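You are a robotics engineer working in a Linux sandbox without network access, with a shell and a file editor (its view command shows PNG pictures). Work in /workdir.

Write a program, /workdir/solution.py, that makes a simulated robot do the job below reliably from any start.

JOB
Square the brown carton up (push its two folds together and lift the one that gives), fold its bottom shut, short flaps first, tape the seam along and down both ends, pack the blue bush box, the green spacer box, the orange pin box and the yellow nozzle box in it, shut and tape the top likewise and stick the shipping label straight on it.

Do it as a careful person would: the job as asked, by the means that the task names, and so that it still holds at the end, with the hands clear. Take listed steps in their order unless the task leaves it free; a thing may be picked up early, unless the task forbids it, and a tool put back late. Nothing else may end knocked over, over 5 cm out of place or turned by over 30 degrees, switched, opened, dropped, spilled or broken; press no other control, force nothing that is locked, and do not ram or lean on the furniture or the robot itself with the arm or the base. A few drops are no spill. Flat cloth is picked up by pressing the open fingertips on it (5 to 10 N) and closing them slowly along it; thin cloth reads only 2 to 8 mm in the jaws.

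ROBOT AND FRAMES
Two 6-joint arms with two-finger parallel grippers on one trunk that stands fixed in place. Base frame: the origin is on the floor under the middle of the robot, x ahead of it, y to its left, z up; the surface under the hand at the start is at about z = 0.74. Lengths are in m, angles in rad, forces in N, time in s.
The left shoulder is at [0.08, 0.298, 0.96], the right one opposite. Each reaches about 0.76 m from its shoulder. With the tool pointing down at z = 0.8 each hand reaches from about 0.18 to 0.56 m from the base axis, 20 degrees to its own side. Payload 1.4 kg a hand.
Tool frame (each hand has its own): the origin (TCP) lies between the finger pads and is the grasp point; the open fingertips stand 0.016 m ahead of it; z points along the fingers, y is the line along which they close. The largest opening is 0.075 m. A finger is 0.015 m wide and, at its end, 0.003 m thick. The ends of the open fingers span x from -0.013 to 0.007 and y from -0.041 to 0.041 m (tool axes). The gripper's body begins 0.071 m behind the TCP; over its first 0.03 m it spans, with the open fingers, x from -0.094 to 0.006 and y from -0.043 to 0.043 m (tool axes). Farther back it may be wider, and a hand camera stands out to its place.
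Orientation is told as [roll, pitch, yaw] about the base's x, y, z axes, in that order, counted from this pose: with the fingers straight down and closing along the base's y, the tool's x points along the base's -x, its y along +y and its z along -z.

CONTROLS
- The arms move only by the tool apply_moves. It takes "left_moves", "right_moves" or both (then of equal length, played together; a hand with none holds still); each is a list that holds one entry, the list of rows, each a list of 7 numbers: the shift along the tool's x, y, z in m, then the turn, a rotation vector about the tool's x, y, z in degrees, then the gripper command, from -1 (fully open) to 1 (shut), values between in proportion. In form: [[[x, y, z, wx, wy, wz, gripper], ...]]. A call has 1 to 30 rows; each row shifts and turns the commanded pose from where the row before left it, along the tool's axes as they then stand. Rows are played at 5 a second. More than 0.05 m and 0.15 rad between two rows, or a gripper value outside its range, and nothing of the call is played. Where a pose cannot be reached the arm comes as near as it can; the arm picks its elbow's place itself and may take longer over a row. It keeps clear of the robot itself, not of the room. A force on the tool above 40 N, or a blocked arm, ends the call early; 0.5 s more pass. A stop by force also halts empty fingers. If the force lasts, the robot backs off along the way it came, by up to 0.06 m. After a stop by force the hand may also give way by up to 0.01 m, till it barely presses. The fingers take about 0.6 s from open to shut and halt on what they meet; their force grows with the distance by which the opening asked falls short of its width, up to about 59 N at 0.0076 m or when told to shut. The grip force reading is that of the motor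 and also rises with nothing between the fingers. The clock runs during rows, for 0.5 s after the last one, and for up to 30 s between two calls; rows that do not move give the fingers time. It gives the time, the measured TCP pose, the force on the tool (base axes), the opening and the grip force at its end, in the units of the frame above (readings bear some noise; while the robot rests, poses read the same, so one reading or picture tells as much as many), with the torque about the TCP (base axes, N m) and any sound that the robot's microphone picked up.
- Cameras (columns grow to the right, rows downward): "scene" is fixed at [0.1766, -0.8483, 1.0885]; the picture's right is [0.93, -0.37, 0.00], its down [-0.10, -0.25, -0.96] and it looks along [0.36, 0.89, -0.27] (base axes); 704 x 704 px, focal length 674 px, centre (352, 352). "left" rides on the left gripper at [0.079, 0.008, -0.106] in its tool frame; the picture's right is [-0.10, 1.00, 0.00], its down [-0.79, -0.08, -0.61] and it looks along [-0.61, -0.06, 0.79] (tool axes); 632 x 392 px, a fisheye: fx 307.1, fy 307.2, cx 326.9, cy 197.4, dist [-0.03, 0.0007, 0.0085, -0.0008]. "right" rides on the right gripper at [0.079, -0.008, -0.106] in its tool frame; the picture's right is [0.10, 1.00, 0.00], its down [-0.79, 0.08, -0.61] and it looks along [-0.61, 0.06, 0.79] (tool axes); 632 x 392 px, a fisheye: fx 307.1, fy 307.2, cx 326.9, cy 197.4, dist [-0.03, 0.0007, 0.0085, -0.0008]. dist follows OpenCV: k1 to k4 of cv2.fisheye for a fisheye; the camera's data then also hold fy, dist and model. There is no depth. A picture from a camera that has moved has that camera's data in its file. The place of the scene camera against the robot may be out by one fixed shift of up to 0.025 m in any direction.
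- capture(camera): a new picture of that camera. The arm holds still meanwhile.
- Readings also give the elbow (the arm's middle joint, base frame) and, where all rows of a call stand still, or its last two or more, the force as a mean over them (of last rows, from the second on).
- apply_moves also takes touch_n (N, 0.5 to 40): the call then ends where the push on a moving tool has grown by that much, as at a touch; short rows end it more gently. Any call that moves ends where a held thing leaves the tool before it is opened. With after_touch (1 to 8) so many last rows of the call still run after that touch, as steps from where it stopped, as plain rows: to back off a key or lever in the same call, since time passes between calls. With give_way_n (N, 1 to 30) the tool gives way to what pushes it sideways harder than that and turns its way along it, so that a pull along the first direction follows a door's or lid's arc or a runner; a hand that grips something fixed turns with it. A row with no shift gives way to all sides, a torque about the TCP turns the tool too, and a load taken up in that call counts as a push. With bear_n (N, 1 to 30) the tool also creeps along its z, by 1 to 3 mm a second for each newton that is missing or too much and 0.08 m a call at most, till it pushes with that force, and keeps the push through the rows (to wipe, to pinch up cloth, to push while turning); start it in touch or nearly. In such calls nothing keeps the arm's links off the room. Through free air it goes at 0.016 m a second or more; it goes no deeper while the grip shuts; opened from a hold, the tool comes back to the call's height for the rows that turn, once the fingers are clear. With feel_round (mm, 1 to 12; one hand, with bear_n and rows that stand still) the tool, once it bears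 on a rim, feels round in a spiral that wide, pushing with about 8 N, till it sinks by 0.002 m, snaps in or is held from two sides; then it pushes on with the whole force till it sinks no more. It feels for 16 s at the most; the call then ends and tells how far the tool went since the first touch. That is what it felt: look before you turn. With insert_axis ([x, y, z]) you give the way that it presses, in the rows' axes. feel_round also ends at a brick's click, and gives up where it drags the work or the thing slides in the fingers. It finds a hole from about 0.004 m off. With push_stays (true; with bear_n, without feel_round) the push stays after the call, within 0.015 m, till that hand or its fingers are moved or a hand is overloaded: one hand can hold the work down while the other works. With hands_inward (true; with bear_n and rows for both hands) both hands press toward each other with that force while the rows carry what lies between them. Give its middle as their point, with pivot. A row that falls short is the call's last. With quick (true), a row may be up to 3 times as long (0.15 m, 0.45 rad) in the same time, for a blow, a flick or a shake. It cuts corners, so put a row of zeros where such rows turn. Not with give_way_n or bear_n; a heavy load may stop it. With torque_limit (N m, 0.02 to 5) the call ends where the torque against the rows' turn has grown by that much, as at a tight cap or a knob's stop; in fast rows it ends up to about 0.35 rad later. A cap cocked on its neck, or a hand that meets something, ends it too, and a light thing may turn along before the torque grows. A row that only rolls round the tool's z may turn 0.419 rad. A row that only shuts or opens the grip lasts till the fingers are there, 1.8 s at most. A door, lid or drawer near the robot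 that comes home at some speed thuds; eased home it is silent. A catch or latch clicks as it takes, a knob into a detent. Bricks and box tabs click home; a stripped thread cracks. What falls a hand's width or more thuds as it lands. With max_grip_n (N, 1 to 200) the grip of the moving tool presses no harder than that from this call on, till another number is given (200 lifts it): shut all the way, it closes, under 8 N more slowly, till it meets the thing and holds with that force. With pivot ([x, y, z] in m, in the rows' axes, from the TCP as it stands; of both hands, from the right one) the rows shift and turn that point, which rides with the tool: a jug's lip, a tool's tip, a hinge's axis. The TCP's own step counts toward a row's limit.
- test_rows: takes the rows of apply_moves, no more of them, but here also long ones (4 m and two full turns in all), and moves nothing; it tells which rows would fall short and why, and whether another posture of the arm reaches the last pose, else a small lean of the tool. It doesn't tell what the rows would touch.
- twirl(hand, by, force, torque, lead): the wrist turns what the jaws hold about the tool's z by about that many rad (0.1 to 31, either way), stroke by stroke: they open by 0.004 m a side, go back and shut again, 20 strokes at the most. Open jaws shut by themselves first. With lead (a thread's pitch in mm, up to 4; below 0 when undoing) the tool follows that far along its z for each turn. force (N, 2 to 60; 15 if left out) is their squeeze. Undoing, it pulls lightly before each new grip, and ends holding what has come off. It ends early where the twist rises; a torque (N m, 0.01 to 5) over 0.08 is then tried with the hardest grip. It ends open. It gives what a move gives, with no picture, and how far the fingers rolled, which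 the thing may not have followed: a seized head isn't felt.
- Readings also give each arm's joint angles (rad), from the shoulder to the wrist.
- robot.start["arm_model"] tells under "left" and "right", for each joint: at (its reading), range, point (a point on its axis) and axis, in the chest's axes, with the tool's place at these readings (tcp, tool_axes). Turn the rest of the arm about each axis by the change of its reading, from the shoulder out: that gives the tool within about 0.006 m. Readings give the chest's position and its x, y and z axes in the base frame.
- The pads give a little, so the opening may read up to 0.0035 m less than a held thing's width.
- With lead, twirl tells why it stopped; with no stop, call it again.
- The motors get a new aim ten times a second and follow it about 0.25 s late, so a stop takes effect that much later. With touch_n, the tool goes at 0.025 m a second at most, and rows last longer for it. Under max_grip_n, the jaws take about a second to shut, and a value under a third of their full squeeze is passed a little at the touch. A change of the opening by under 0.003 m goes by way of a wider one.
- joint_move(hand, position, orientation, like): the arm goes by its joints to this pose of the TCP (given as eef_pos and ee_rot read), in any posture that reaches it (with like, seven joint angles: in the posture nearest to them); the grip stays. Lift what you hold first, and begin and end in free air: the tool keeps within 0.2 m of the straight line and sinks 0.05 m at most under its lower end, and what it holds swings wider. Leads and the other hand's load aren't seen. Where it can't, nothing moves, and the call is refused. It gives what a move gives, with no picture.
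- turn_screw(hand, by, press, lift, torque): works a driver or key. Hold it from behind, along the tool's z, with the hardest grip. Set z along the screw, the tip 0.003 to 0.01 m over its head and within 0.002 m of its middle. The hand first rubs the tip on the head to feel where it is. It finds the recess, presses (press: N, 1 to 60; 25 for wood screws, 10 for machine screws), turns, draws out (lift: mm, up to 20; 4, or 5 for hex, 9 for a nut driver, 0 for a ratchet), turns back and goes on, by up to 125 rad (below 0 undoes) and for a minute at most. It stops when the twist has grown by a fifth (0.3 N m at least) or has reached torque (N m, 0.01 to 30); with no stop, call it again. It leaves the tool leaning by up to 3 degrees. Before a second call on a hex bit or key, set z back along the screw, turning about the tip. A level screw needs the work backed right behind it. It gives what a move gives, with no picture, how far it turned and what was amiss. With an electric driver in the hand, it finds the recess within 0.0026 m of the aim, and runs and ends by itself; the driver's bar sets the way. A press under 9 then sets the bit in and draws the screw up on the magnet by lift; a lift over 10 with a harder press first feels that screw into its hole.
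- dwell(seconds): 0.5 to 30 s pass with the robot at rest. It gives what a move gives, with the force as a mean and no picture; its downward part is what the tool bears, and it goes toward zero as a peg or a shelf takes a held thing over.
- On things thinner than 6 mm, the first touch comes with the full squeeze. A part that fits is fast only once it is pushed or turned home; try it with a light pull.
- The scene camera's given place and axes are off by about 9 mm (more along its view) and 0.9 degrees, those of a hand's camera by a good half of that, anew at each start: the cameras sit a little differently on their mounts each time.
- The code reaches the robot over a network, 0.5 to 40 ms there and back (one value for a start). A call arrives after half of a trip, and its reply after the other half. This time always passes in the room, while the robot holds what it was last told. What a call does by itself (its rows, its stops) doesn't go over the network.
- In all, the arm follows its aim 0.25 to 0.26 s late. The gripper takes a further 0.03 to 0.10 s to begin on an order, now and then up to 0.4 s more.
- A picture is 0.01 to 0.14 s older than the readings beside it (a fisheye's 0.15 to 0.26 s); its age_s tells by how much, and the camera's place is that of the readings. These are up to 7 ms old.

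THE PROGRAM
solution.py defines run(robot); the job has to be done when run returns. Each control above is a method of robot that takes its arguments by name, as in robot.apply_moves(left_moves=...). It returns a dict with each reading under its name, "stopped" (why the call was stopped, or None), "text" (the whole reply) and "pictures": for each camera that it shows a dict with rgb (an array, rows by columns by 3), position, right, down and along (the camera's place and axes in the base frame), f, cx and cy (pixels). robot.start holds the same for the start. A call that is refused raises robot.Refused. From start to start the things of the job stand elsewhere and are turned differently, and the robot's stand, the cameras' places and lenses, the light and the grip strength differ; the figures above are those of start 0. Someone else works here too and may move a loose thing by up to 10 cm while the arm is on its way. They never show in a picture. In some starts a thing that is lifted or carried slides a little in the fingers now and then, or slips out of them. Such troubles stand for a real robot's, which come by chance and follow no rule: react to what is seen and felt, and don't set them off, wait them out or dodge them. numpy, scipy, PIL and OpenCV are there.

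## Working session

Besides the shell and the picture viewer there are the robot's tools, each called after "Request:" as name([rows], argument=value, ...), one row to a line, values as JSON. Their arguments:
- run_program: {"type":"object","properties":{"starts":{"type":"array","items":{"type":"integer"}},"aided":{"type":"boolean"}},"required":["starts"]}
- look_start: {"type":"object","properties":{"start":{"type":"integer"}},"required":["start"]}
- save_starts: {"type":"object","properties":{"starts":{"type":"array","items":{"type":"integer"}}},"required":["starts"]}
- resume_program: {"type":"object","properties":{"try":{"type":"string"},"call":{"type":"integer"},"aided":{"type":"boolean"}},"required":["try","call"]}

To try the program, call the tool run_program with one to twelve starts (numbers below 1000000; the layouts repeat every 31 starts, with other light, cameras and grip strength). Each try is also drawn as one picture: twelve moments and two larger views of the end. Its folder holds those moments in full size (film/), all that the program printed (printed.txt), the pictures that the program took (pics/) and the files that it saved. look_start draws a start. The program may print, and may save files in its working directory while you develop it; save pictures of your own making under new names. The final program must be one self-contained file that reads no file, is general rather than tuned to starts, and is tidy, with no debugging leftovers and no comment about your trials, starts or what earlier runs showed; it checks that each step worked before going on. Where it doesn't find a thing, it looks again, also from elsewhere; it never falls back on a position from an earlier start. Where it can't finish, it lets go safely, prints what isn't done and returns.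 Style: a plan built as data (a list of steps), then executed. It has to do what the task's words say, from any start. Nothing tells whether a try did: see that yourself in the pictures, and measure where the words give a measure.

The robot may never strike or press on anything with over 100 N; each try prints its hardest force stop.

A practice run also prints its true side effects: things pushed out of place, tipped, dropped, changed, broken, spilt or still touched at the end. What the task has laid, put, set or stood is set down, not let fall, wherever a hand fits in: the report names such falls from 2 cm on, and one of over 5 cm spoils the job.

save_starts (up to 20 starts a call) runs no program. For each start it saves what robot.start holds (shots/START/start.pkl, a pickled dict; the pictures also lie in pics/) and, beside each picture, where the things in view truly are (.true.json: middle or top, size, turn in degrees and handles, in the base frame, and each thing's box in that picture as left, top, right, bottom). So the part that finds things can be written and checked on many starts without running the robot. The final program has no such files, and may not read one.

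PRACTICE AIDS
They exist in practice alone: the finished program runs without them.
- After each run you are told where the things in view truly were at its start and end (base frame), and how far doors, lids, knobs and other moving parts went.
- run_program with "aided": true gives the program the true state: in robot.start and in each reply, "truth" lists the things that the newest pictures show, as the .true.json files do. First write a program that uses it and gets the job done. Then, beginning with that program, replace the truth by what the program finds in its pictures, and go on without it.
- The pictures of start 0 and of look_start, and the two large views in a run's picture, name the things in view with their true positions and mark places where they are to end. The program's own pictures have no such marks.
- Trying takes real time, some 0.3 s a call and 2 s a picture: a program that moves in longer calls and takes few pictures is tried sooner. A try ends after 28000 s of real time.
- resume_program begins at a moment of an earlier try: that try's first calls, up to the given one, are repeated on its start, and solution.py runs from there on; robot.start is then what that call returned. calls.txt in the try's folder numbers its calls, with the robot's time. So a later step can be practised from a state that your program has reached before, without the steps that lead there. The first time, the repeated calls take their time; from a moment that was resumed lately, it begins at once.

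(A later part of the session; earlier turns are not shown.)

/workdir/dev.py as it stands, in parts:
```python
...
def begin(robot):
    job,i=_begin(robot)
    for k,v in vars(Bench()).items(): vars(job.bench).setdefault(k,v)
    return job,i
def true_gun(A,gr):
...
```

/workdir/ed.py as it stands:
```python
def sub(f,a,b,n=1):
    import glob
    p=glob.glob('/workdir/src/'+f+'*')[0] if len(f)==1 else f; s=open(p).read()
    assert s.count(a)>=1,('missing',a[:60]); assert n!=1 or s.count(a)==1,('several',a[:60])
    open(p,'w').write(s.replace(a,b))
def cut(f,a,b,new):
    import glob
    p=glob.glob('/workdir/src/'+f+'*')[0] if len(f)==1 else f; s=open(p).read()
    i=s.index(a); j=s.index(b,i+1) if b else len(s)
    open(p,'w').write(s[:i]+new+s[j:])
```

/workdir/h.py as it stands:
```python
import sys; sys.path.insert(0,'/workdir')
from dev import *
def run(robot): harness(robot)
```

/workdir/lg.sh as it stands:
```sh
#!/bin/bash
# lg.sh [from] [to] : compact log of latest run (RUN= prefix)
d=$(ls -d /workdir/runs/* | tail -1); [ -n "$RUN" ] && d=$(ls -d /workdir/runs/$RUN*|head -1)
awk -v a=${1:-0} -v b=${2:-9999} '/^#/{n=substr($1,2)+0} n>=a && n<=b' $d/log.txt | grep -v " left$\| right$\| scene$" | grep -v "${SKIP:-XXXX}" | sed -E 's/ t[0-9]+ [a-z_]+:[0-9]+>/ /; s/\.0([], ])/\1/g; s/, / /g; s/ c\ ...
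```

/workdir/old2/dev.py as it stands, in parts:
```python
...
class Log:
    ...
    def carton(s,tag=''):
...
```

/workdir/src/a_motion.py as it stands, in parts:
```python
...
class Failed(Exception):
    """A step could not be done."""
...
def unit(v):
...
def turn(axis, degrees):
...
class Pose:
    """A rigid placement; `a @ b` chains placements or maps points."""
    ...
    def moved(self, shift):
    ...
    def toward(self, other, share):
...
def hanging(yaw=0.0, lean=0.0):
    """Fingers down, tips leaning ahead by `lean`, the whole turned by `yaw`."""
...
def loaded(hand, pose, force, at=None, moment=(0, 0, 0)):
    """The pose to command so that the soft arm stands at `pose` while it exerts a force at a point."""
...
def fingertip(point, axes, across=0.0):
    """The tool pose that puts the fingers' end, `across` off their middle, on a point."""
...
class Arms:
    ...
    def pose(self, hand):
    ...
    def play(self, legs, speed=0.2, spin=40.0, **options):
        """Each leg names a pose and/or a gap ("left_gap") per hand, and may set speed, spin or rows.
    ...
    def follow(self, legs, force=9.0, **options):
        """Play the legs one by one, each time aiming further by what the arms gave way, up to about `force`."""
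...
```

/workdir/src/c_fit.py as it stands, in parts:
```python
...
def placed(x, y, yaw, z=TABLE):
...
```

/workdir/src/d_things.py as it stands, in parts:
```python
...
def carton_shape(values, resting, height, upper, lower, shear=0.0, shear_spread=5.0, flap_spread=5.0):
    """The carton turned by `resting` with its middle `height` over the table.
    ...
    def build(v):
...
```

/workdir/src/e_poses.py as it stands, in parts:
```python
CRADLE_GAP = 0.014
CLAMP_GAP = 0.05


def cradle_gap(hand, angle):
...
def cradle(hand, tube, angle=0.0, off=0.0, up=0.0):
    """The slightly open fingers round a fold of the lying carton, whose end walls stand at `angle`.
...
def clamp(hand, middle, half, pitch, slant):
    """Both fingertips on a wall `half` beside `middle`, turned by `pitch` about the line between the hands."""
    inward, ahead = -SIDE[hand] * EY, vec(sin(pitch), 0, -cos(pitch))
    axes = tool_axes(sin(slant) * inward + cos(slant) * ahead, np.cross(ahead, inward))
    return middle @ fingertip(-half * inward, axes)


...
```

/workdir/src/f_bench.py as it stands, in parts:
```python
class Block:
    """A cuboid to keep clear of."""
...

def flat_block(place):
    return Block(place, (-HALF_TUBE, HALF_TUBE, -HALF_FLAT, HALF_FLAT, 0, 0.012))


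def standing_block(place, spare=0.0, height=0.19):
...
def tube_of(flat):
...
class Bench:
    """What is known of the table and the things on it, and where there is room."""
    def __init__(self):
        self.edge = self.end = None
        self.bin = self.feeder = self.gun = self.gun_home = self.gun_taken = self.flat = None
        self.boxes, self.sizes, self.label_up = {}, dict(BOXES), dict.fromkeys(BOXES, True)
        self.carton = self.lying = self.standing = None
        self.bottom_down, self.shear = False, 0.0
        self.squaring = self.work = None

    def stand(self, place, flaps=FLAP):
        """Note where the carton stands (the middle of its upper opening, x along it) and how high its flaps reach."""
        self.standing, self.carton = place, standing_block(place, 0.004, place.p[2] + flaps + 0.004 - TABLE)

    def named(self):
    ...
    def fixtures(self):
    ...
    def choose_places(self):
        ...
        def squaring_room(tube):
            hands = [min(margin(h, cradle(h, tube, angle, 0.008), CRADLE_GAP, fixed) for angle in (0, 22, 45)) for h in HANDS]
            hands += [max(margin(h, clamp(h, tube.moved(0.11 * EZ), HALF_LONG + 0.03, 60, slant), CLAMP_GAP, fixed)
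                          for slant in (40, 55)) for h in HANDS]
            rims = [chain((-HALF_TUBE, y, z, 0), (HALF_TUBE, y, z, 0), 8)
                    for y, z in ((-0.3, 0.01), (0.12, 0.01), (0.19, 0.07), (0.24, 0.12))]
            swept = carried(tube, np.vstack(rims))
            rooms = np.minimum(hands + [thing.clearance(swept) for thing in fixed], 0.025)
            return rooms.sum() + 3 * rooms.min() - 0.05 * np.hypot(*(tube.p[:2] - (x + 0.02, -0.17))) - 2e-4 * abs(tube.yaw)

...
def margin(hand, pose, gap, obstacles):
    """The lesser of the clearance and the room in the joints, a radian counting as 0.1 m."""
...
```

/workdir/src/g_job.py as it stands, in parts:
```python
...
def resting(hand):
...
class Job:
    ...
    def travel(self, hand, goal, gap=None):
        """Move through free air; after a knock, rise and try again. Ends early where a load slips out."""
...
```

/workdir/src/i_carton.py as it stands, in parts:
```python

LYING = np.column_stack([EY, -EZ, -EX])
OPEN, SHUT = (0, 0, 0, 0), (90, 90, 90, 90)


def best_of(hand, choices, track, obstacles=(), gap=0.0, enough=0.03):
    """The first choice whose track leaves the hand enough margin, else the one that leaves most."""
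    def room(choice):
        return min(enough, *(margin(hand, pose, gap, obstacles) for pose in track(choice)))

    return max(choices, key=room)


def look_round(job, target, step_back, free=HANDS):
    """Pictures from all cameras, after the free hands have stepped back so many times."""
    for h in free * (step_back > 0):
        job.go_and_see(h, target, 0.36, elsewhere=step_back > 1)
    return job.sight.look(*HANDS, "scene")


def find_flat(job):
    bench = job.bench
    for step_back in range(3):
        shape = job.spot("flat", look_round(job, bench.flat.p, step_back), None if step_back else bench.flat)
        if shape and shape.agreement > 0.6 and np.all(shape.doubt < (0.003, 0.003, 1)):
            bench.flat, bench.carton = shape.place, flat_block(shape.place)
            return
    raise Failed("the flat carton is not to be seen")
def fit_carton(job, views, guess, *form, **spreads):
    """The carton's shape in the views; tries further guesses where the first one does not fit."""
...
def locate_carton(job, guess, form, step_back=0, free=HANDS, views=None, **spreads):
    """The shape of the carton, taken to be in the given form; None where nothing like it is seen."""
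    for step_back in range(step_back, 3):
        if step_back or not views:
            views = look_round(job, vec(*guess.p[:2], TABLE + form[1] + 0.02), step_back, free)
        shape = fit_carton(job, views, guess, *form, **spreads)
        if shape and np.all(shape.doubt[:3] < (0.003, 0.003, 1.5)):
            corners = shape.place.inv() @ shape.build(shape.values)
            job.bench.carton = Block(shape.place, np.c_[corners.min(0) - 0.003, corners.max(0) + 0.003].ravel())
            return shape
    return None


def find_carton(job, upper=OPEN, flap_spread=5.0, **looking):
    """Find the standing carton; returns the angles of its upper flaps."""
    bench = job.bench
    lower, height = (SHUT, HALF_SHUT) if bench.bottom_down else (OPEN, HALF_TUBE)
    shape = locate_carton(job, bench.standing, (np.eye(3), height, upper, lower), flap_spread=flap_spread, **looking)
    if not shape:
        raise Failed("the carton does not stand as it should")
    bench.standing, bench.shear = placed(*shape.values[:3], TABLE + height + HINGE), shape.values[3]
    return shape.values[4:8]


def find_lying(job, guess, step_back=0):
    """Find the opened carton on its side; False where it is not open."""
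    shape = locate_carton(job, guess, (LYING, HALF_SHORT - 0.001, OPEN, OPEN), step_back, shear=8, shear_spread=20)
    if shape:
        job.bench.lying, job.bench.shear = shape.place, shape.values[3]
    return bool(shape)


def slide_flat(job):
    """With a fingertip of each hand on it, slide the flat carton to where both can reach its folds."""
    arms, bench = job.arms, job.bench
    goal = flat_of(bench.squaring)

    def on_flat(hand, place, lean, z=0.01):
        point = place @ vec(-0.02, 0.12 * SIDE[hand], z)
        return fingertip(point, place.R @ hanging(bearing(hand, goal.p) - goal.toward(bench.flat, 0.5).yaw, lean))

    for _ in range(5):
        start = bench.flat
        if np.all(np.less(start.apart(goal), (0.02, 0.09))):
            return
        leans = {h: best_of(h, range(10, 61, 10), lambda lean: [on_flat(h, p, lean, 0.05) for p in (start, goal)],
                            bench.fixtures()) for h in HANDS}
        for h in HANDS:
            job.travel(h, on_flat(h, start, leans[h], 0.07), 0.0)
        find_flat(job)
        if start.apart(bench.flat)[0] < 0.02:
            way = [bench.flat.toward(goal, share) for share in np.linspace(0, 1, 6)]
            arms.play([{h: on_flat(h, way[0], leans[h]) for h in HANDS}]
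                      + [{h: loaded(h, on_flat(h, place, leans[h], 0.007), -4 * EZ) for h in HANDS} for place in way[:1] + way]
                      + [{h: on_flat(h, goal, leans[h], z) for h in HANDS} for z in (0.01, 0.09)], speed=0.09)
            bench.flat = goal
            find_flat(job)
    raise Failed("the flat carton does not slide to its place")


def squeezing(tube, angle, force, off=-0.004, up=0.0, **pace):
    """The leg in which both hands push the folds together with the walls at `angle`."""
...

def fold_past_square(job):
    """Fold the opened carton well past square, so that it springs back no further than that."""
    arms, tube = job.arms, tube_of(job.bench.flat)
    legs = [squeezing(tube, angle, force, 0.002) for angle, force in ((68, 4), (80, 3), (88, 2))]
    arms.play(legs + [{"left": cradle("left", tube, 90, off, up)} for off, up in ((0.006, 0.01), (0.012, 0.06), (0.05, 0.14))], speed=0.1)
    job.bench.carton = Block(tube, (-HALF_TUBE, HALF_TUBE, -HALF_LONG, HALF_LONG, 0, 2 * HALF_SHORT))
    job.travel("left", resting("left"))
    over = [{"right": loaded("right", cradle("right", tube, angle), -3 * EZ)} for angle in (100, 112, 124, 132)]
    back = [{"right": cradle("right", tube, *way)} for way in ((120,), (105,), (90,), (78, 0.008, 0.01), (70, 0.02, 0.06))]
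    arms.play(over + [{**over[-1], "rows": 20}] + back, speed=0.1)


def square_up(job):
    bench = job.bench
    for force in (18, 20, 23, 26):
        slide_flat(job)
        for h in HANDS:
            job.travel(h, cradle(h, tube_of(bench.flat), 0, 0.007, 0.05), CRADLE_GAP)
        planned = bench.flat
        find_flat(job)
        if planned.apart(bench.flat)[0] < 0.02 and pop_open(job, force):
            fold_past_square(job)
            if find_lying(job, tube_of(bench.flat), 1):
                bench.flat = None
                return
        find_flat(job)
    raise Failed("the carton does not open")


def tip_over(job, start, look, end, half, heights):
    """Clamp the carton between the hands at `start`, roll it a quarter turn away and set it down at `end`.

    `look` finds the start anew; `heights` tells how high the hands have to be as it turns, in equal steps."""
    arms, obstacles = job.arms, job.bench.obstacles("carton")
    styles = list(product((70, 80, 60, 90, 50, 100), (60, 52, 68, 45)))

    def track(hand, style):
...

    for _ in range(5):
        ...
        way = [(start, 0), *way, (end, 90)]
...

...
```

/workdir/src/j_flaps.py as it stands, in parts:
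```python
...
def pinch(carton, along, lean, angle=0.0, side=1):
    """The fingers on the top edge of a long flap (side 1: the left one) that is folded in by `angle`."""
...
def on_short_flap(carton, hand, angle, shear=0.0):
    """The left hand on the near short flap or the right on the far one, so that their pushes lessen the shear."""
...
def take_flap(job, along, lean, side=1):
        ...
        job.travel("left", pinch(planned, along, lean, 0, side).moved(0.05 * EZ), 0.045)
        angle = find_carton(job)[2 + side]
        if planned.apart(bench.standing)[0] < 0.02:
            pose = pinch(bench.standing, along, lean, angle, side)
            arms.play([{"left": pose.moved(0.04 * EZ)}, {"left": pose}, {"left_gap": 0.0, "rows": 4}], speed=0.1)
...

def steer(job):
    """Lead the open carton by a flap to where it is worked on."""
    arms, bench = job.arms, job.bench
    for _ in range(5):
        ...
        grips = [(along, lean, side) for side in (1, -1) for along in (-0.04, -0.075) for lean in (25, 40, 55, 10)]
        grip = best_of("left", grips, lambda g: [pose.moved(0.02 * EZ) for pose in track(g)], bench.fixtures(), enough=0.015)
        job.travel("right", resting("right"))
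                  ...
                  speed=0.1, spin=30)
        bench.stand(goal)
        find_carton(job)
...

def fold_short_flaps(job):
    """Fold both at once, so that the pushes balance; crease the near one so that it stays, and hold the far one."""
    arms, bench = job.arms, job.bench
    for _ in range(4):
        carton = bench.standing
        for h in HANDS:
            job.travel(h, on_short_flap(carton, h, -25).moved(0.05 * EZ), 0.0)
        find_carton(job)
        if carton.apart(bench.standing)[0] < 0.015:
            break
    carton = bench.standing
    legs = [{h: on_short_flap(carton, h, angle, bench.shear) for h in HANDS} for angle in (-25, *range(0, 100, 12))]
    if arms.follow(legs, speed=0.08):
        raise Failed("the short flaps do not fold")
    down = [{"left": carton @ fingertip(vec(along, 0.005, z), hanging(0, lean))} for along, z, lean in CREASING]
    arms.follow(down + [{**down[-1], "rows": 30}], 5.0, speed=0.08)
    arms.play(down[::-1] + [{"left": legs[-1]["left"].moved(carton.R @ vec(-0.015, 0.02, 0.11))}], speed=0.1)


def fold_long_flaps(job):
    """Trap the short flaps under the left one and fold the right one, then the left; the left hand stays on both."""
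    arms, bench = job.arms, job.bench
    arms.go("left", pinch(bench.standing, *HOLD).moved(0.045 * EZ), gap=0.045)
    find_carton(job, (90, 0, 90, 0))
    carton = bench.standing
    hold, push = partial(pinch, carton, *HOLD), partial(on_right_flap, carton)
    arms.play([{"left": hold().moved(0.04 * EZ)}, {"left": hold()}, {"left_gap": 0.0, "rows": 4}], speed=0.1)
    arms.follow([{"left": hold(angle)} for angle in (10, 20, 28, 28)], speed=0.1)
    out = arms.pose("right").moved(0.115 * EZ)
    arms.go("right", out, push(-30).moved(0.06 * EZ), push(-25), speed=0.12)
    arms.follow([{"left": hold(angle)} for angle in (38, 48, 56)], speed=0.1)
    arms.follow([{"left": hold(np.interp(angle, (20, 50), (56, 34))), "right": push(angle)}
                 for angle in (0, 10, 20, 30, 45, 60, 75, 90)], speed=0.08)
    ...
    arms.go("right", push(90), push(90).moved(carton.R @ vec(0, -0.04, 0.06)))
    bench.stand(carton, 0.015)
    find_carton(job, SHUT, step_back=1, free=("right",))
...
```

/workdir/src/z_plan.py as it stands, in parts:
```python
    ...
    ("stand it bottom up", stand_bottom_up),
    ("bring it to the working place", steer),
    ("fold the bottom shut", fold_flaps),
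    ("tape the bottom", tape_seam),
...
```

```bash
cd /workdir && cat > /tmp/e.py <<'E'
from ed import *
sub('e','CLAMP_GAP = 0.05\n','''CLAMP_GAPS = {"left": 0.0, "right": 0.06}
# Slant, pitch and the share of the carton's roll that the hand follows. Under about 50 degrees of slant the
# slippery finger touches in place of its pad.
CLAMP_STYLES = {"left": [(slant, pitch, share) for slant in (62, 57, 70) for pitch, share in
                         ((30, 0), (45, 0), (60, 0), (15, 0), (70, 0.5), (50, 0.5), (90, 0.5), (0, 0))],
                "right": list(product((62, 57, 70), (70, 80, 60, 90, 50, 100, 40, 30), (1,)))}
''')
sub('e','''    """Both fingertips on a wall''','''    """The fingertips' edge on a wall''')
sub('e','fingertip(-half * inward, axes)','fingertip(-half * inward - 0.007 * axes[:, 0], axes)')
sub('f','HALF_LONG + 0.03, 60, slant), CLAMP_GAP, fixed)','HALF_LONG + 0.025, 60, slant), 0.05, fixed)')
cut('i','LYING = np','def look_round','''OPEN, SHUT = (0, 0, 0, 0), (90, 90, 90, 90)
# How the carton rests: its turn, the height of its middle and the angles of its two sets of flaps.
ON_ITS_SIDE = (np.column_stack([EY, -EZ, -EX]), HALF_SHORT - 0.001, OPEN, OPEN)
CROSSWISE = (turn(EZ, -90), HALF_TUBE, OPEN, OPEN)
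BOTTOM_UP = (np.eye(3), HALF_TUBE, SHUT, OPEN)
ON_ITS_END = (turn(EY, 90), HALF_LONG, SHUT, OPEN)
UPRIGHT = (np.eye(3), HALF_SHUT, OPEN, SHUT)


def first_good(rated, enough):
    """Of (rating, choice) pairs the first that is rated well enough, else the best."""
    best = (-np.inf, None)
    for pair in rated:
        best = pair if pair[0] > best[0] else best
        if best[0] >= enough:
            break
    return best


def best_of(hand, choices, track, obstacles=(), gap=0.0, enough=0.03):
    """The margin and the first choice whose track leaves the hand enough of it, else the one that leaves most."""
    return first_good(((min(margin(hand, pose, gap, obstacles) for pose in track(choice)), choice) for choice in choices), enough)


''')
cut('i','def find_lying','def slide_flat','''def find_resting(job, guess, form, **looking):
    return locate_carton(job, guess, form, shear=6 * (form[2] == OPEN), shear_spread=20 if form[2] == OPEN else 5, **looking)


''')
sub('i','bench.fixtures()) for h in HANDS}','bench.fixtures())[1] for h in HANDS}')
sub('j','enough=0.015)','enough=0.015)[1]')
cut('i','def fold_past_square','def square_up','''def raise_walls(job, tube):
    arms = job.arms
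    legs = [squeezing(tube, angle, force, 0.002) for angle, force in ((68, 4), (80, 3), (88, 2))]
    away = [{"left": cradle("left", tube, 90, off, up)} for off, up in ((0.006, 0.01), (0.012, 0.06), (0.05, 0.14))]
    arms.play(legs + away, speed=0.1)
    job.bench.carton = Block(tube, (-HALF_TUBE, HALF_TUBE, -HALF_LONG, HALF_LONG, 0, 2 * HALF_SHORT))


def fold_past_square(job, tube):
    """Fold the opened carton well past square, so that it springs back no further than that; returns its shape."""
    job.travel("left", resting("left"))
    over = [{"right": loaded("right", cradle("right", tube, angle), -3 * EZ)} for angle in (100, 112, 124, 132)]
    back = [{"right": cradle("right", tube, *way)} for way in ((120,), (105,), (90,), (78, 0.008, 0.01), (70, 0.02, 0.06))]
    job.arms.play(over + [{**over[-1], "rows": 20}] + back, speed=0.1)
    return find_resting(job, tube, ON_ITS_SIDE, step_back=1)


def square_again(job, shape):
    """Fold the lying carton past square once more."""
    angle = 90 - shape.values[3]
    tube = shape.place @ Pose(HALF_SHORT * cos(angle) * EY)
    job.travel("right", cradle("right", tube, angle, 0.02, 0.05), cradle_gap("right", angle))
    job.arms.go("right", cradle("right", tube, angle, 0.004), *(cradle("right", tube, a) for a in np.linspace(angle, 90, 3)), speed=0.08)
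    return fold_past_square(job, tube)


''')
sub('i','''            fold_past_square(job)
            if find_lying(job, tube_of(bench.flat), 1):
''','''            raise_walls(job, tube_of(bench.flat))
            if fold_past_square(job, tube_of(bench.flat)):
''')
cut('i','def tip_over',None,'''def rolling(shape, start, end, obstacles):
    """The margin left and the hands' poses as they close in on the carton, roll it a quarter turn and leave it."""
    corners = start.inv() @ shape.build(shape.values)
    half = HALF_LONG if np.ptp(corners[:, 1]) > HALF_LONG + HALF_SHORT else HALF_SHORT
    way = [(start, 0, 0.022), (start, 0, 0)]
    for share in np.linspace(0, 1, 7):
        place = start.toward(end, share)
        place.p[2] = TABLE + 0.018 - np.min(corners @ turn(EY, 90 * share)[2])
        way.append((place, 90 * share, 0))
    way += [(end, 90, 0), (end, 90, 0.022)]

    def track(hand, style):
        slant, pitch, share = style
        return [clamp(hand, place, half + off, pitch - share * rolled, slant) for place, rolled, off in way]

    best = {h: best_of(h, CLAMP_STYLES[h], partial(track, h), obstacles, CLAMP_GAPS[h], 0.015) for h in HANDS}
    return min(room for room, _ in best.values()), (end, {h: track(h, best[h][1]) for h in HANDS})


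def roll(arms, tracks):
    free = [dict(zip(tracks, poses)) for poses in zip(*tracks.values())]
    held = [{h: loaded(h, leg[h], 9 * SIDE[h] * unit(leg["right"] @ TIP - leg["left"] @ TIP)) for h in HANDS} for leg in free[1:-1]]
    legs = [free[1], {**held[0], "rows": 3}, *held[1:-1], {**held[-1], "speed": 0.04}, *free[-2:]]
    if arms.play(legs, speed=0.1, spin=25):
        apart = 0.025 * unit(arms.pose("left").p - arms.pose("right").p)
        arms.play([{h: arms.pose(h).moved(SIDE[h] * apart) for h in HANDS}], speed=0.03)


def tip_over(job, before, after, grip, goal):
    """Roll the carton a quarter turn away, about the left hand's fingertips, and set it down near the goal.

    `grip` is where the hands clamp it, from its middle. Returns its shape."""
    bench = job.bench
    obstacles, shape = bench.obstacles("carton"), find_resting(job, bench.carton.pose, before)

    def gripped(shape):
        return shape.place @ Pose(grip + vec(0, -grip[2] * sin(shape.values[3]) * (before is ON_ITS_SIDE), before[1]))

    for _ in range(6):
        if shape and before is ON_ITS_SIDE and shape.values[3] > 14:
            shape = square_again(job, shape)
        if not shape:
            break
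        start = gripped(shape)
        ends = (goal.moved(aside * EY).turned(EZ, yaw) @ Pose(turn(EY, 90) @ grip + after[1] * EZ)
                for aside in (0, -0.035, -0.07) for yaw in (0, 10, -10))
        end, tracks = first_good((rolling(shape, start, end, obstacles) for end in ends), 0.011)[1]
        for h in HANDS:
            job.travel(h, tracks[h][0], CLAMP_GAPS[h])
        shape = find_resting(job, shape.place, before)
        if shape and np.all(np.less(start.apart(gripped(shape)), (0.01, 0.05))):
            roll(job.arms, {h: [gripped(shape) @ start.inv() @ pose if i < 3 else pose for i, pose in enumerate(tracks[h])]
                            for h in HANDS})
            place = end @ Pose(-turn(EY, 90) @ grip - after[1] * EZ)
            bench.carton = block_round(carton_shape((*place.p[:2], place.yaw), *after))
            views = look_round(job, end.p, 1)
            fits = [fit_carton(job, views, place, *form, shear_spread=20) for form in (after, before)]
            turned = bool(fits[0]) and (not fits[1] or fits[0].agreement > fits[1].agreement)
            shape = find_resting(job, place, after if turned else before, views=views)
            if shape and turned:
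                return shape
    raise Failed("the carton cannot be turned")


def stand_bottom_up(job):
    bench = job.bench
    goal = placed(bench.work.p[0] + 0.01, (bench.carton.pose.p[1] + bench.work.p[1]) / 2, -12)
    shape = tip_over(job, ON_ITS_SIDE, CROSSWISE, 0.02 * EZ, goal)
    bench.stand(shape.place.turned(EZ, -90).moved((HALF_TUBE + HINGE) * EZ))


def turn_over(job):
    """Roll the carton onto its far end, and on from there onto its taped bottom."""
    bench, (x, y, _) = job.bench, job.bench.work.p
    tip_over(job, BOTTOM_UP, ON_ITS_END, 0.005 * EZ, placed(x + 0.025, y, -22))
    shape = tip_over(job, ON_ITS_END, UPRIGHT, -0.025 * EX, placed(x, y, -25))
    bench.bottom_down = True
    bench.stand(shape.place.moved((HALF_SHUT + HINGE) * EZ))
''')
sub('i','''            corners = shape.place.inv() @ shape.build(shape.values)
            job.bench.carton = Block(shape.place, np.c_[corners.min(0) - 0.003, corners.max(0) + 0.003].ravel())
''','''            job.bench.carton = block_round(shape)
''')
sub('f','def flat_block','''def block_round(shape):
    corners = shape.place.inv() @ shape.build(shape.values)
    return Block(shape.place, np.c_[corners.min(0) - 0.003, corners.max(0) + 0.003].ravel())


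def flat_block''')
sub('f','self.carton = self.lying = self.standing','self.carton = self.standing')
E
PYTHONPATH=. python3 /tmp/e.py; grep -n "best_of\|CLAMP_GAP\b" src/*.py | cut -c1-140; cat src/k_*.py
```

```text
src/i_carton.py:22:def best_of(hand, choices, track, obstacles=(), gap=0.0, enough=0.03):
src/i_carton.py:98:        leans = {h: best_of(h, range(10, 61, 10), lambda lean: [on_flat(h, p, lean, 0.05) for p in (start, goal)],
src/i_carton.py:192:    best = {h: best_of(h, CLAMP_STYLES[h], partial(track, h), obstacles, CLAMP_GAPS[h], 0.015) for h in HANDS}
src/j_flaps.py:65:        grip = best_of("left", grips, lambda g: [pose.moved(0.02 * EZ) for pose in track(g)], bench.fixtures(), enough=0.0
src/m_label.py:66:        grip = label_grip(*best_of("left", styles, track, bench.obstacles("label", "feeder", "carton"), LABEL_GAP, 0.012))


PLAIN_GRIP = Pose((0.035, 0, -0.008), hanging(0, 30))
TAPING_GRIP = Pose((0.04, 0, -0.008), hanging(180, -15))
GUN_WEIGHT, GUN_MIDDLE = 5.0 * EZ, vec(0.1, 0.01, 0)
GUN_GAP = 0.05
GUN_BALLS = np.vstack([chain((-0.045, 0, 0, 0.016), (0.06, 0, 0, 0.016), 5),
                       [(*(HUB + turn(EZ, a) @ vec(0.033, 0, 0)), 0.026) for a in range(0, 360, 45)],
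                       *(chain((0.185, 0, z, 0.013), (*ROLLER[:2], z, 0.013), 3) for z in (-0.013, 0.013))])
ROLLER_RADIUS = 0.012
END, TOP = HALF_LONG + ROLLER_RADIUS, 2 * BOARD + ROLLER_RADIUS

# The roller's way: along the seam, height, the gun's tilt, and its push along the seam and upward.
UP_FAR_END = ((END + 0.03, 0.03, 10, 0, 0), (END + 0.025, -0.041, 3, 0, 0), (END + 0.008, -0.041, 3, 0, 0),
              *((END, z, 3, -5, 0) for z in (-0.041, -0.041, -0.036, -0.025, -0.014, -0.003)),
              (END + 0.006, 0.005, 3, 0, 0), (END, TOP + 0.015, 10, 0, 0))
FAR_HALF = ((0.115, TOP + 0.012, 15, 0, 0), *((u, TOP, 15, 0, -6) for u in (0.115, 0.115, *np.linspace(0.11, 0.03, 6))))
NEAR_HALF = tuple((u, TOP, tilt, 0, -6) for u, tilt in np.linspace((0.015, 17), (-0.115, 45), 9))
DOWN_NEAR_END = ((-0.125, TOP + 0.008, 48, 0, 0), (-END - 0.012, TOP, 52, 0, 0), (-END - 0.012, -0.012, 55, 0, 0),
                 *(dab for z in (-0.016, -0.011, -0.022, -0.031, -0.04) for dab in
                   ((-END - 0.005, z, 55, 0, 0), (-END, z, 55, 5, 0))))
TEAR_OFF = ((-END - 0.02, -0.05, 50, 0, 0), (-END - 0.05, -0.01, 20, 0, 0), (-END - 0.03, 0.09, 20, 0, 0))
SEAM = ([(vec(u, 0, 2 * BOARD), EZ) for u in np.linspace(-0.11, 0.11, 12)]
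        + [(vec(end * HALF_LONG, 0, z), end * EX) for end in (-1, 1) for z in (-0.008, -0.023, -0.038)])


def gun_frame(place, lift=0.0):
    return place.moved((GUN_HEIGHT + lift) * EZ)


def bearing_gun(gun, grip, push=(0, 0, 0)):
    """What to command so that the gun stands at its pose while its roller pushes."""
    return loaded("right", gun @ grip, GUN_WEIGHT + push, gun @ ROLLER, np.cross(gun.R @ (GUN_MIDDLE - ROLLER), GUN_WEIGHT))


def gun_on(carton, along, z, tilt):
    """The gun with its roller over the seam, the handle leading toward the near end by `tilt`."""
    R = turn(EY, -tilt) @ np.column_stack([-EZ, EX, -EY])
    return carton @ Pose(vec(along, 0, z) - R @ ROLLER, R)


def holds_gun(job):
    return 0.014 < job.arms.width("right") < 0.028


def gun_rest(bench):
    """A place near the gun's own where it can be taken the way round that taping needs."""
    obstacles = bench.obstacles("gun", "handle", "table", "carton") + [standing_block(bench.work, 0.035)]
    home = bench.gun_home

    def merit(place):
        gun = gun_frame(place)
        reach = min(joint_room("right", (gun @ grip).moved(z * EZ)) for grip in (PLAIN_GRIP, TAPING_GRIP) for z in (0, 0.06))
        room = min(thing.clearance(carried(gun, GUN_BALLS)) for thing in obstacles)
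        shift, angle = home.apart(place)
        return min(reach, 0.2) + 5 * min(room, 0.03, place.p[0] - bench.edge) - 0.5 * shift - 0.03 * angle

    return max((placed(home.p[0] + x, home.p[1] + y, home.yaw + angle) for angle in range(0, 91, 10)
                for x in (0, -0.03, 0.03) for y in (0, -0.04, -0.08, 0.04)), key=merit)


def take_gun(job, grip):
    arms, bench = job.arms, job.bench
    for _ in range(5):
        planned = bench.gun
        if grip is TAPING_GRIP and joint_room("right", gun_frame(planned) @ grip) < 0.05:
            shift_gun(job, gun_rest(bench))
            continue
        job.travel("right", backed_off(gun_frame(planned) @ grip, 0.09), GUN_GAP)
        bench.gun = job.find("gun", "right", planned)
        gun = gun_frame(bench.gun)
        if np.all(np.less(arms.aim("right").apart(backed_off(gun @ grip, 0.09)), (0.02, 0.15))):
            if not arms.go("right", backed_off(gun @ grip, 0.05), gun @ grip, speed=0.1):
                arms.play([{"right_gap": 0.0, "rows": 5}], max_grip_n=200)
            if holds_gun(job):
                arms.go("right", *(bearing_gun(gun.moved(z * EZ), grip) for z in (0, 0.012)), speed=0.08)
            if holds_gun(job):
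                bench.gun_taken, bench.gun, job.loads["right"] = (bench.gun, grip), None, carried(grip.inv(), GUN_BALLS)
                return bench.gun_taken[0]
            arms.play([{"right_gap": GUN_GAP, "rows": 3}, {"right": backed_off(gun @ grip, 0.07)}])
    raise Failed("the tape gun cannot be taken")


def lay_gun(job, place, grip):
    """Lower the gun, which hangs over its place, and let go."""
    arms, pose = job.arms, gun_frame(place) @ grip
    arms.go("right", bearing_gun(gun_frame(place, 0.015), grip), speed=0.1)
    arms.go("right", bearing_gun(gun_frame(place), grip), pose, touch_n=12)
    arms.play([{"right_gap": GUN_GAP, "rows": 4}, {"right": backed_off(pose, 0.09)}], speed=0.1)
    job.bench.gun, job.loads["right"] = place, None


def shift_gun(job, place):
    take_gun(job, PLAIN_GRIP)
    lay_gun(job, place, PLAIN_GRIP)


def return_gun(job):
    bench = job.bench
    for _ in range(3):
        if np.all(np.less(bench.gun.apart(bench.gun_home), (0.015, 0.15))):
            return
        shift_gun(job, bench.gun_home)
        bench.gun = job.find("gun", "right", bench.gun)
    raise Failed("the tape gun does not lie in its place")


def seen_grip(job, grip):
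    """How the gun truly sits in the fingers."""
    def slid(v):
        return Pose(R=turn(EY, v[2])) @ grip.inv() @ Pose((v[0], 0, v[1]))

    corners = gun_corners()
    shape = Shape(lambda v: slid(v) @ corners, GUN_PARTS, (0, 0, 0), (0.01, 0.001, 6), "right")
    job.sight.fit(job.sight.look("left", "scene"), [shape], (30, 15, 6, 3))
    return slid(shape.values).inv() if shape.agreement > 0.4 else grip


def roll_tape(job, way, grip, allowances):
    """Lead the roller along its way. For each push, `allowances` keeps what makes up for the arm's give
    across that push and for where the card was met along it."""
    arms, carton = job.arms, job.bench.standing
    for along, z, tilt, ahead, up in way:
        gun, push = gun_on(carton, along, z, tilt), carton.R @ vec(ahead, 0, up)
        shift = allowances.get((ahead, up), allowances[0, 0])
        if arms.go("right", bearing_gun(gun.moved(shift), grip, push), speed=0.06) or not holds_gun(job):
            raise Failed("the tape gun was held up")
        miss = gun @ ROLLER - arms.pose("right") @ grip.inv() @ ROLLER
        inward = np.outer(push, push) / max(push @ push, 1)
        shift = (np.eye(3) - inward) @ (shift + 0.7 * miss) + inward @ (allowances[0, 0] - miss)
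        allowances[ahead, up] = np.clip(shift, -0.025, 0.025)


def lay_strip(job):
    """Tape up the far end, along the seam and down the near end, while the left hand keeps the carton down."""
    arms, carton = job.arms, job.bench.standing
    place = take_gun(job, TAPING_GRIP)
    job.travel("right", bearing_gun(gun_on(carton, *UP_FAR_END[0][:3]), TAPING_GRIP))
    grip, allowances = seen_grip(job, TAPING_GRIP), {(0, 0): np.zeros(3)}
    roll_tape(job, UP_FAR_END, grip, allowances)
    grip = seen_grip(job, grip)
    roll_tape(job, FAR_HALF, grip, allowances)
    hold = carton @ fingertip(vec(0.03, 0.055, 2 * BOARD), hanging(-45, 37))
    aside = hold.moved(carton.R @ vec(-0.04, 0.12, 0.04))
    arms.play([{"left": straddle(carton)}, {"left": straddle(carton).ahead(-0.03)},
               {"left": straddle(carton, 0.02, 0.14).ahead(-0.03), "left_gap": 0.0}, {"left": aside}], speed=0.12)
    roll_tape(job, NEAR_HALF, grip, allowances)
    arms.go("left", hold.moved(0.03 * EZ), speed=0.12)
    arms.bear("left", hold, -15 * EZ)
    roll_tape(job, DOWN_NEAR_END + TEAR_OFF, grip, allowances)
    arms.go("left", hold, hold.moved(0.03 * EZ), aside, speed=0.12)
    job.travel("right", bearing_gun(gun_frame(place, 0.05), grip))
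    lay_gun(job, place, grip)


def tape_contrast(views, carton, point, outward):
    """How much more strongly coloured the seam is there than the card beside it; None where it is not seen."""
    row = carton @ (point + np.outer((-0.05, -0.04, 0.04, 0.05, -0.012, -0.004, 0.004, 0.012), EY))
    for view in sorted(views, key=lambda v: -unit(v.pose.p - row[0]) @ carton.R @ outward):
        pixels = view.project(row)
        clear, colour = sample(view.hidden, pixels, 1) == 0, sample(view.saturation, pixels)
        if unit(view.pose.p - row[0]) @ carton.R @ outward > 0.15 and clear[:4].sum() > 1 and clear[4:].sum() > 1:
            return np.median(colour[4:][clear[4:]]) - np.median(colour[:4][clear[:4]])
    return None


def is_taped(job):
    """Look at the seam and both ends, from further places as long as a stretch is hidden."""
    bench, views = job.bench, []
    for left, right in (((-0.17, 0.06, 0.09), (0.22, -0.15, 0.06)), ((-0.12, 0.12, 0.15), (0.14, -0.13, 0.14))):
        for h, place in zip(HANDS, (left, right)):
            target = bench.standing @ vec(-0.05 * SIDE[h], 0, 0)
            job.travel(h, watching(h, target, bench.standing @ place)[0], OPENING)
        views += job.sight.look(*HANDS, "scene")
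        find_carton(job, SHUT, views=views)
        contrasts = [tape_contrast(views, bench.standing, *spot) for spot in SEAM]
        if None not in contrasts:
            break
    return all(contrast > 0.07 for contrast in contrasts if contrast is not None)


def tape_seam(job):
    for attempt in range(3):
        if attempt:
            carton = job.bench.standing
            job.travel("left", straddle(carton, 0.05), OPENING)
            job.arms.bear("left", straddle(carton), -14 * EZ)
        lay_strip(job)
        if is_taped(job):
            return
    raise Failed("the tape does not cover the seam")
```

```bash
cd /workdir && RUN=071_start3 ./lg.sh 66 125 | cut -c1-175
```

```text
#66 :78 |l [351 -76 1052] F[2 -2 2] w45.4 rw=90
   fit card [430 -116] [-103 -1 3 -2 -1 -0 -1 0 -1 -0] a0.83 n442
#70 :45 |l [347 -71 1002] F[-1 1 0] w2.5 in[425 -121 921] y-104 rw=90
#71 :69 |l [333 -175 1063] F[-1 3 -1] w44.6 in[424 -107 921] y-33 rw=78
   fit card [439 -113] [-31 12 1 -1 -0 -2 -0 -1 0 2] a0.88 n469
#75 :78 |r [265 -330 1022] F[-1 1 1] w50 in[424 -107 921] y-33 rw=78
#76 :78 |l [445 -32 1058] F[0 0 0] w44.6 in[424 -107 921] y-33 rw=78
   fit card [443 -114] [-32 13 -0 -2 1 0 -1 -2 -0 -0] a0.86 n547
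#80 :45 |l [451 -34 1007] F[0 0 0] w2.9 in[425 -104 921] y-34 rw=78
#81 :69 |l [419 -18 1059] F[-4 3 -2] w44.6 rw=83
   fit card [425 -99] [-29 8 -0 -2 0 1 -0 -1 -0 -0] a0.90 n473
#85 t164 :3 in[413 -97 921] y-30 rw=83
== 5 fold the bottom shut
#86 :78 |l [273 -52 1044] F[1 -4 3] in[413 -97 921] y-30 
#87 :78 |r [541 -187 1030] F[0 0 1] in[413 -97 921] y-30 rw=83
   fit card [423 -100] [-29 8 -0 -0 -0 0 -0 -1 -0 -0] a0.86 n408
#91 :88 |l [263 -61 995] F[0 0 1] |r [549 -177 978] F[-6 -1 -2] in[413 -97 921] y-30 rw=83
#92 :88 |l [282 -72 999] F[-2 3 -2] |r [531 -167 988] F[6 1 2] in[414 -97 921] y-30 lbf=5 rbf=4 rw=83
#93 :88 |l [292 -77 999] F[-5 6 -3] |r [522 -161 988] F[1 -2 0] in[417 -99 921] y-30 lbf=11 rbf=12 rw=85
#94 :88 |l [301 -78 997] F[-6 7 0] |r [514 -159 986] F[8 -2 1] in[424 -104 921] y-30 lbf=13 rbf=19 rw=89
#95 :88 |l [313 -83 990] F[-6 4 1] |r [504 -156 982] F[11 -1 2] in[429 -107 921] y-30 lbf=27 rbf=30 rw=94
#96 :88 |l [326 -95 988] F[-7 5 0] |r [484 -143 976] F[7 0 4] in[440 -114 921] y-27 fbf=-2 lbf=35 rbf=59 rw=94
#97 :88 |l [335 -101 980] F[-5 2 2] |r [481 -142 965] F[8 0 4] in[441 -116 921] y-27 fbf=-3 lbf=48 rbf=68 rw=93
#98 :88 |l [341 -104 970] F[-7 5 5] |r [478 -140 955] F[4 1 6] in[440 -115 921] y-27 fbf=-2 lbf=63 rbf=76 rw=93
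#99 :88 |l [345 -106 956] F[-6 4 3] |r [471 -138 940] F[2 -1 4] in[439 -115 921] y-27 lbf=86 rbf=88 rw=92
#100 :88 |l [347 -106 946] F[-2 1 6] |r [465 -138 928] F[3 0 3] in[440 -115 921] y-27 lbf=102 rbf=97 rw=92
#101 :91 |l [373 -78 926] F[-1 3 2] in[440 -114 921] y-27 lbf=118 rbf=71 rw=92
#102 :91 |l [357 -74 910] F[0 1 2] in[440 -114 921] y-27 lbf=141 rbf=71 rw=93
#103 :91 |l [345 -68 895] F[4 -5 2] in[438 -113 921] y-27 lbf=160 rbf=71 rw=93
#104 :91 |l [339 -65 890] F[0 2 0] in[438 -113 921] y-27 lbf=169 rbf=71 rw=93
#105 :91 |l [337 -64 889] F[2 1 2] in[437 -112 921] y-26 lbf=170 rbf=71 rw=93
#106 :92 |l [341 -79 1052] F[-1 2 -2] in[437 -112 921] y-26 lbf=103 rbf=70 rw=92
#107 :98 |l [367 22 1054] F[2 -3 2] w45 in[437 -113 921] y-26 lbf=102 rbf=70 rw=92
   fit card [432 -111] [-27 -2 90 6 90 -2 0 1 -1 0] a0.75 n316
#111 :102 |l [369 9 1012] F[2 -2 1] w2.9 in[437 -111 921] y-27 lbf=102 rbf=69 rw=92
#112 :103 |l [365 -2 1010] F[0 3 2] w2.9 in[437 -112 921] y-27 bbf=10 lbf=102 rbf=69 rw=92
#113 :103 |l [358 -16 1016] F[-1 3 4] w2.9 c[394 -198 877] t87 in[434 -123 925] y-28 bbf=13 lbf=102 rbf=69 rw=92
#114 :103 |l [353 -26 1018] F[-1 5 8] w4.3 c[398 -203 876] t85 in[435 -129 928] y-27 bbf=13 lbf=102 rbf=69 rw=92
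#115 :103 |l [353 -26 1016] F[-1 2 10] w4.3 c[398 -204 876] t85 in[435 -130 928] y-26 bbf=13 lbf=102 rbf=69 rw=92
#116 :105 |r [355 -219 994] F[0 0 2] c[397 -206 876] t84 in[434 -133 929] y-27 bbf=14 ftf=2 lbf=102 rbf=70 rw=92
#117 :106 |l [348 -36 1011] F[-2 3 15] w7.9 c[395 -214 873] t85 in[431 -140 925] y-26 bbf=14 ftf=11 lbf=102 rbf=70 rw=92
#118 :106 |l [344 -40 1005] F[-4 5 16] w12.2 c[401 -218 871] t85 in[433 -142 923] y-23 bbf=14 ftf=16 lbf=102 rbf=71 rw=92
#119 :106 |l [340 -44 1001] F[-4 8 15] w15.5 c[405 -221 870] t85 in[434 -144 922] y-21 bbf=15 ftf=19 lbf=102 rbf=71 rw=92
#120 :107 |l [342 -34 998] F[-4 11 16] w16.6 |r [372 -208 992] F[2 -11 0] c[421 -208 872] t87 in[444 -126 920] y-16 bbf=15 ftf=17 lbf=102 rbf=71 rw=92
#121 :107 |l [343 -28 998] F[-2 19 14] w17.3 |r [380 -199 994] F[0 -20 1] c[429 -199 873] t88 in[449 -117 921] y-14 bbf=15 ftf=14 lbf=102 rbf=71 rw=92
#122 :109 |r [396 -188 934] F[-1 -3 0] c[455 -173 878] t82 in[463 -94 934] y-8 bbf=15 ftf=6 lbf=102 rbf=72 rw=92stopped in row 3 (right hand): the force on the tool passe
#123 :110 |l [341 25 1107] F[-1 2 -1] w74.9 bbf=3 ftf=5 lbf=102 rbf=48 rw=89
#124 :113 |l [331 10 1005] F[-1 1 2] w74.9 bbf=3 ftf=6 lbf=102 rbf=48 rw=89
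#125 :114 |l [337 -40 987] F[0 -1 2] w74.9 in[474 -85 921] y2 bbf=2 ftf=6 lbf=102 rbf=48 rw=89
```

```bash
cd /workdir && cat > /tmp/e.py <<'E'
from ed import *
sub('m','LABEL_GAP, 0.012))','LABEL_GAP, 0.012)[1])')
cut('i','def find_carton','def find_resting','''def find_carton(job, upper=None, **looking):
    """Find the standing carton and the angles of its upper flaps, which are expected as last seen or as given."""
    bench = job.bench
    lower, height = (SHUT, HALF_SHUT) if bench.bottom_down else (OPEN, HALF_TUBE)
    upper = bench.flaps if upper is None else upper
    spread = 5 if upper is SHUT else np.where(np.abs(upper) < 12, 5, 20)
    shape = locate_carton(job, bench.standing, (np.eye(3), height, upper, lower), flap_spread=spread, **looking)
    if not shape:
        raise Failed("the carton does not stand as it should")
    bench.standing, bench.shear, bench.flaps = shape.place.moved((height + HINGE) * EZ), shape.values[3], shape.values[4:8]


''')
sub('f','''    def stand(self, place, flaps=FLAP):
        """Note where the carton stands (the middle of its upper opening, x along it) and how high its flaps reach."""
        self.standing, self.carton = place, standing_block(place, 0.004, place.p[2] + flaps + 0.004 - TABLE)
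''','''    def stand(self, place, flaps):
        """Note where the carton stands (the middle of its upper opening, x along it) and its upper flaps' angles."""
        self.standing, self.flaps = place, flaps
        self.carton = standing_block(place, 0.004, place.p[2] + max(0.015, FLAP * cos(min(flaps))) + 0.004 - TABLE)
''')
sub('f','self.carton = self.standing = None','self.carton = self.standing = self.flaps = None')
sub('i','(HALF_TUBE + HINGE) * EZ))','(HALF_TUBE + HINGE) * EZ), OPEN)')
sub('i','(HALF_SHUT + HINGE) * EZ))','(HALF_SHUT + HINGE) * EZ), OPEN)')
sub('j','''        angle = find_carton(job)[2 + side]
''','''        find_carton(job)
''')
sub('j','pinch(bench.standing, along, lean, angle, side)','pinch(bench.standing, along, lean, bench.flaps[2 + side], side)')
sub('j','bench.stand(goal)','bench.stand(goal, bench.flaps)')
sub('j','bench.stand(carton, 0.015)','bench.stand(carton, SHUT)')
cut('j','def fold_short_flaps','def fold_long_flaps','''def fold_short_flaps(job):
    """Fold both at once, so that the pushes balance; where the carton slides from under the fingers, begin anew."""
    arms, bench = job.arms, job.bench
    for _ in range(6):
        steer(job)
        planned, first = bench.standing, min(bench.flaps[::2]) - 25
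        for h in HANDS:
            job.travel(h, on_short_flap(planned, h, first).moved(0.05 * EZ), 0.0)
        find_carton(job)
        if planned.apart(bench.standing)[0] > 0.015:
            continue
        carton = bench.standing
        legs = [{h: on_short_flap(carton, h, angle, bench.shear) for h in HANDS}
                for angle in (first, *np.arange(96, first + 15, -12)[::-1])]
        trouble = arms.follow(legs, speed=0.08)
        find_carton(job, (90, 0, 90, 0), free=())
        if not trouble and carton.apart(bench.standing)[0] < 0.014 and min(bench.flaps[::2]) > 78:
            return
        arms.play([{h: arms.pose(h).moved(0.12 * EZ) for h in HANDS}], speed=0.1)
        find_carton(job, (45, 0, 45, 0))
    raise Failed("the short flaps do not fold")


def crease_near_flap(job):
    """Bend the near flap right in, so that it stays down, while the right hand holds the far one."""
    arms, carton = job.arms, job.bench.standing
    down = [{"left": carton @ fingertip(vec(along, 0.005, z), hanging(0, lean))} for along, z, lean in CREASING]
    arms.follow(down + [{**down[-1], "rows": 30}], 5.0, speed=0.08)
    arms.play(down[::-1] + [{"left": on_short_flap(carton, "left", 96).moved(carton.R @ vec(-0.015, 0.02, 0.11))}], speed=0.1)


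''')
sub('j','''    find_carton(job, (90, 0, 90, 0))
''','''    find_carton(job, (95, 0, 90, 0), free=())
    if min(bench.flaps[::2]) < 78:
        raise Failed("the short flaps do not stay down")
''')
sub('j','''    steer(job)
    fold_short_flaps(job)
''','''    fold_short_flaps(job)
    crease_near_flap(job)
''')
sub('z','''    ("bring it to the working place", steer),
''','''    ("bring it to the working place", steer),
''')
sub('dev.py',"    for k,v in vars(Bench()).items(): vars(job.bench).setdefault(k,v)\n","    vars(job.bench).setdefault('flaps',OPEN)\n    for k,v in vars(Bench()).items(): vars(job.bench).setdefault(k,v)\n")
E
PYTHONPATH=. python3 /tmp/e.py; cat src/m_*.py; cp h.py solution.py; python3 -c "import dev"
```

```text
LABEL_BITE, LABEL_GAP = 0.012, 0.03
LABEL_FREE = LABEL[1] - LABEL[0] - LABEL_BITE
LABEL_SPOT = Pose((0, -0.04, 2 * BOARD - 0.001))


def label_grip(roll, skew, across):
    """The fingers on the label's free end, in the label's axes."""
    return fingertip(vec(LABEL[0] + LABEL_BITE, across, 0), hanging(skew, 75) @ turn(EZ, roll))


def peeling(label, grip):
    """The hand's way to the label, and up and back with it."""
    return [label @ grip.moved(vec(x, 0, z))
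            for x, z in ((-0.05, 0.012), (-0.02, 0.004), (0, 0.003), (0.004, 0.03), (0.02, 0.07), (0.02, 0.11), (-0.03, 0.12))]


def laying(spot, grip):
    """The hand's way down with the label, whose far edge comes to rest first."""
    tilted = grip.turned(EY, 6, grip @ TIP)
    return [spot @ tilted.moved(vec(LABEL_FREE * (1 - cos(angle)), 0, LABEL_FREE * sin(angle) + above))
            for angle, above in ((42, 0.025), (42, 0), (30, 0), (18, 0), (4, 0))]


def on_label(spot, along, across=0.0, above=0.0):
    return spot @ fingertip(vec(along, across, above), hanging(90, 10))


def lying_label(job, views, guess, leeway):
    """Where a flat label lies, its height within about `leeway` of the guess; None where there is none."""
    shape = Shape(lambda v: placed(*v) @ rectangle(*LABEL), [("white", quads(0, 1))],
                  (*guess.p[:2], guess.yaw, guess.p[2]), (*LOOSE, leeway))
    job.sight.fit(views, [shape], (20, 10, 5, 3))
    return placed(*shape.values) if shape.agreement > 0.6 else None


def label_slip(job, views, grip):
    """How the label, which droops from the left hand, has shifted and turned about the fingertips."""
    def slid(v):
        return placed(*v[:3], 0).moved(grip @ TIP) @ Pose(-(grip @ TIP))

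    def build(v):
        slopes = np.array([(cos(angle), 0, -sin(angle)) for angle in vec(0, 0.7, 1, 1.1) * v[3]])
        spine = np.cumsum(np.vstack([LABEL[0] * EX, slopes * LABEL[1] / 2]), axis=0)
        return grip.inv() @ slid(v) @ np.vstack([spine + y * EY for y in LABEL[2:]])

    faces = [(i, i + 1, i + 6, i + 5) for i in range(4)]
    shape = Shape(build, [("white", faces)], (0, 0, 0, 20), (0.008, 0.008, 10, 10), "left")
    job.sight.fit(views, [shape], (25, 12, 6, 3))
    return slid(shape.values) if shape.agreement > 0.45 and shape.doubt[2] < 1.5 else Pose()


def take_label(job):
    """Pinch the label's free end and peel it off the feeder; returns how it sits in the left hand."""
    arms, bench = job.arms, job.bench
    styles = [(roll, skew, across) for across in (0, -0.02) for roll in (90, -90) for skew in (0, 15, -15, 30, -30, 45)]

    def track(style):
        return peeling(label, label_grip(*style)) + laying(bench.standing @ LABEL_SPOT, label_grip(*style))

    for _ in range(5):
        job.go_and_see("left", bench.feeder.p + FEEDER[5] * EZ, 0.26)
        bench.feeder = job.find("feeder", "left", bench.feeder)
        label = bench.feeder.moved(FEEDER[5] * EZ)
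        grip = label_grip(*best_of("left", styles, track, bench.obstacles("label", "feeder", "carton"), LABEL_GAP, 0.012)[1])
        job.travel("left", peeling(label, grip)[-1], LABEL_GAP)
        label = lying_label(job, job.sight.look("left"), label, 0.006)
        if not label:
            continue
        way = peeling(label, grip)
        arms.go("left", way[0], speed=0.12)
        arms.play([{"left": way[1]}, {"left": way[2]}, {"left_gap": 0.0, "rows": 5}], speed=0.06)
        if arms.width("left") < 0.002:
            arms.go("left", *way[3:], speed=0.05)
            if not lying_label(job, job.sight.look("left"), label, 0.003):
                return grip
        arms.play([{"left_gap": LABEL_GAP, "rows": 3}, {"left": way[0]}], speed=0.06)
    raise Failed("the label cannot be taken")


def stick_label(job):
    """Lay the label along one top flap, hold it down while the left hand lets go, and press it on all over."""
    arms, bench = job.arms, job.bench
    lookout = watching("right", bench.standing @ LABEL_SPOT.p, bench.standing @ vec(0.04, -0.08, 0.15))[0]
    job.travel("right", lookout.moved(-0.08 * EY), OPENING)
    grip = take_label(job)
    job.travel("left", laying(bench.standing @ LABEL_SPOT, grip)[0].moved(0.02 * EZ))
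    arms.play([{"left": laying(bench.standing @ LABEL_SPOT, grip)[0], "right": lookout}], speed=0.1)
    views = job.sight.look("right", "scene")
    find_carton(job, SHUT, views=views, free=("right",))
    spot = bench.standing @ LABEL_SPOT
    way = laying(spot, label_slip(job, views, grip).inv() @ grip)
    arms.go("left", *way, speed=0.05)
    arms.go("right", on_label(spot, 0.045, 0, 0.03), gap=0.0)
    met = arms.bear("right", on_label(spot, 0.045), -7 * EZ)
    spot = spot.moved(met.p - on_label(spot, 0.045).p)

    def dab(*at):
        return [on_label(spot, *at, 0.012), *[loaded("right", on_label(spot, *at), -9 * EZ)] * 3, on_label(spot, *at, 0.012)]

    arms.go("right", dab(0.045)[-1], *dab(0.02)[:-1], speed=0.08)
    arms.play([{"left_gap": 0.012, "rows": 3}, {"left": way[-1].moved(spot.R @ vec(-0.03, 0, 0.003)), "speed": 0.03},
               {"left": way[-1].moved(spot.R @ vec(-0.06, 0.04, 0.06))}])
    job.travel("left", resting("left"), OPENING)
    arms.play([{"right": dab(0.02)[-1]}, {"right_gap": 0.049, "rows": 3}])
    arms.go("right", *(pose for at in product((0.02, 0, -0.02), (0, -0.026, 0.026)) for pose in dab(*at)), speed=0.08)
    arms.go("right", lookout, gap=OPENING)
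    views = job.sight.look("right", "scene")
    find_carton(job, SHUT, views=views)
    label = lying_label(job, views, bench.standing @ LABEL_SPOT, 0.002)
    if not label or abs(wrap(label.yaw - bench.standing.yaw)) > 5:
        raise Failed("the label does not lie straight on the carton")


def stand_clear(job):
    """Put down what is still held, and take both hands out of the way."""
    arms, bench = job.arms, job.bench
    if bench.gun_home and not bench.gun and holds_gun(job):
        job.travel("right", bearing_gun(gun_frame(bench.gun_taken[0], 0.05), bench.gun_taken[1]))
        lay_gun(job, *bench.gun_taken)
    for h in HANDS:
        if job.loads[h] is not None and not job.has_lost(h):
            arms.go(h, arms.aim(h).moved((TABLE + 0.03 - arms.aim(h).p[2]) * EZ), touch_n=10)
        job.loads[h] = None
        arms.play([{h + "_gap": min(OPENING, arms.width(h) + 0.015), "rows": 3}])
        job.travel(h, resting(h), OPENING)
```

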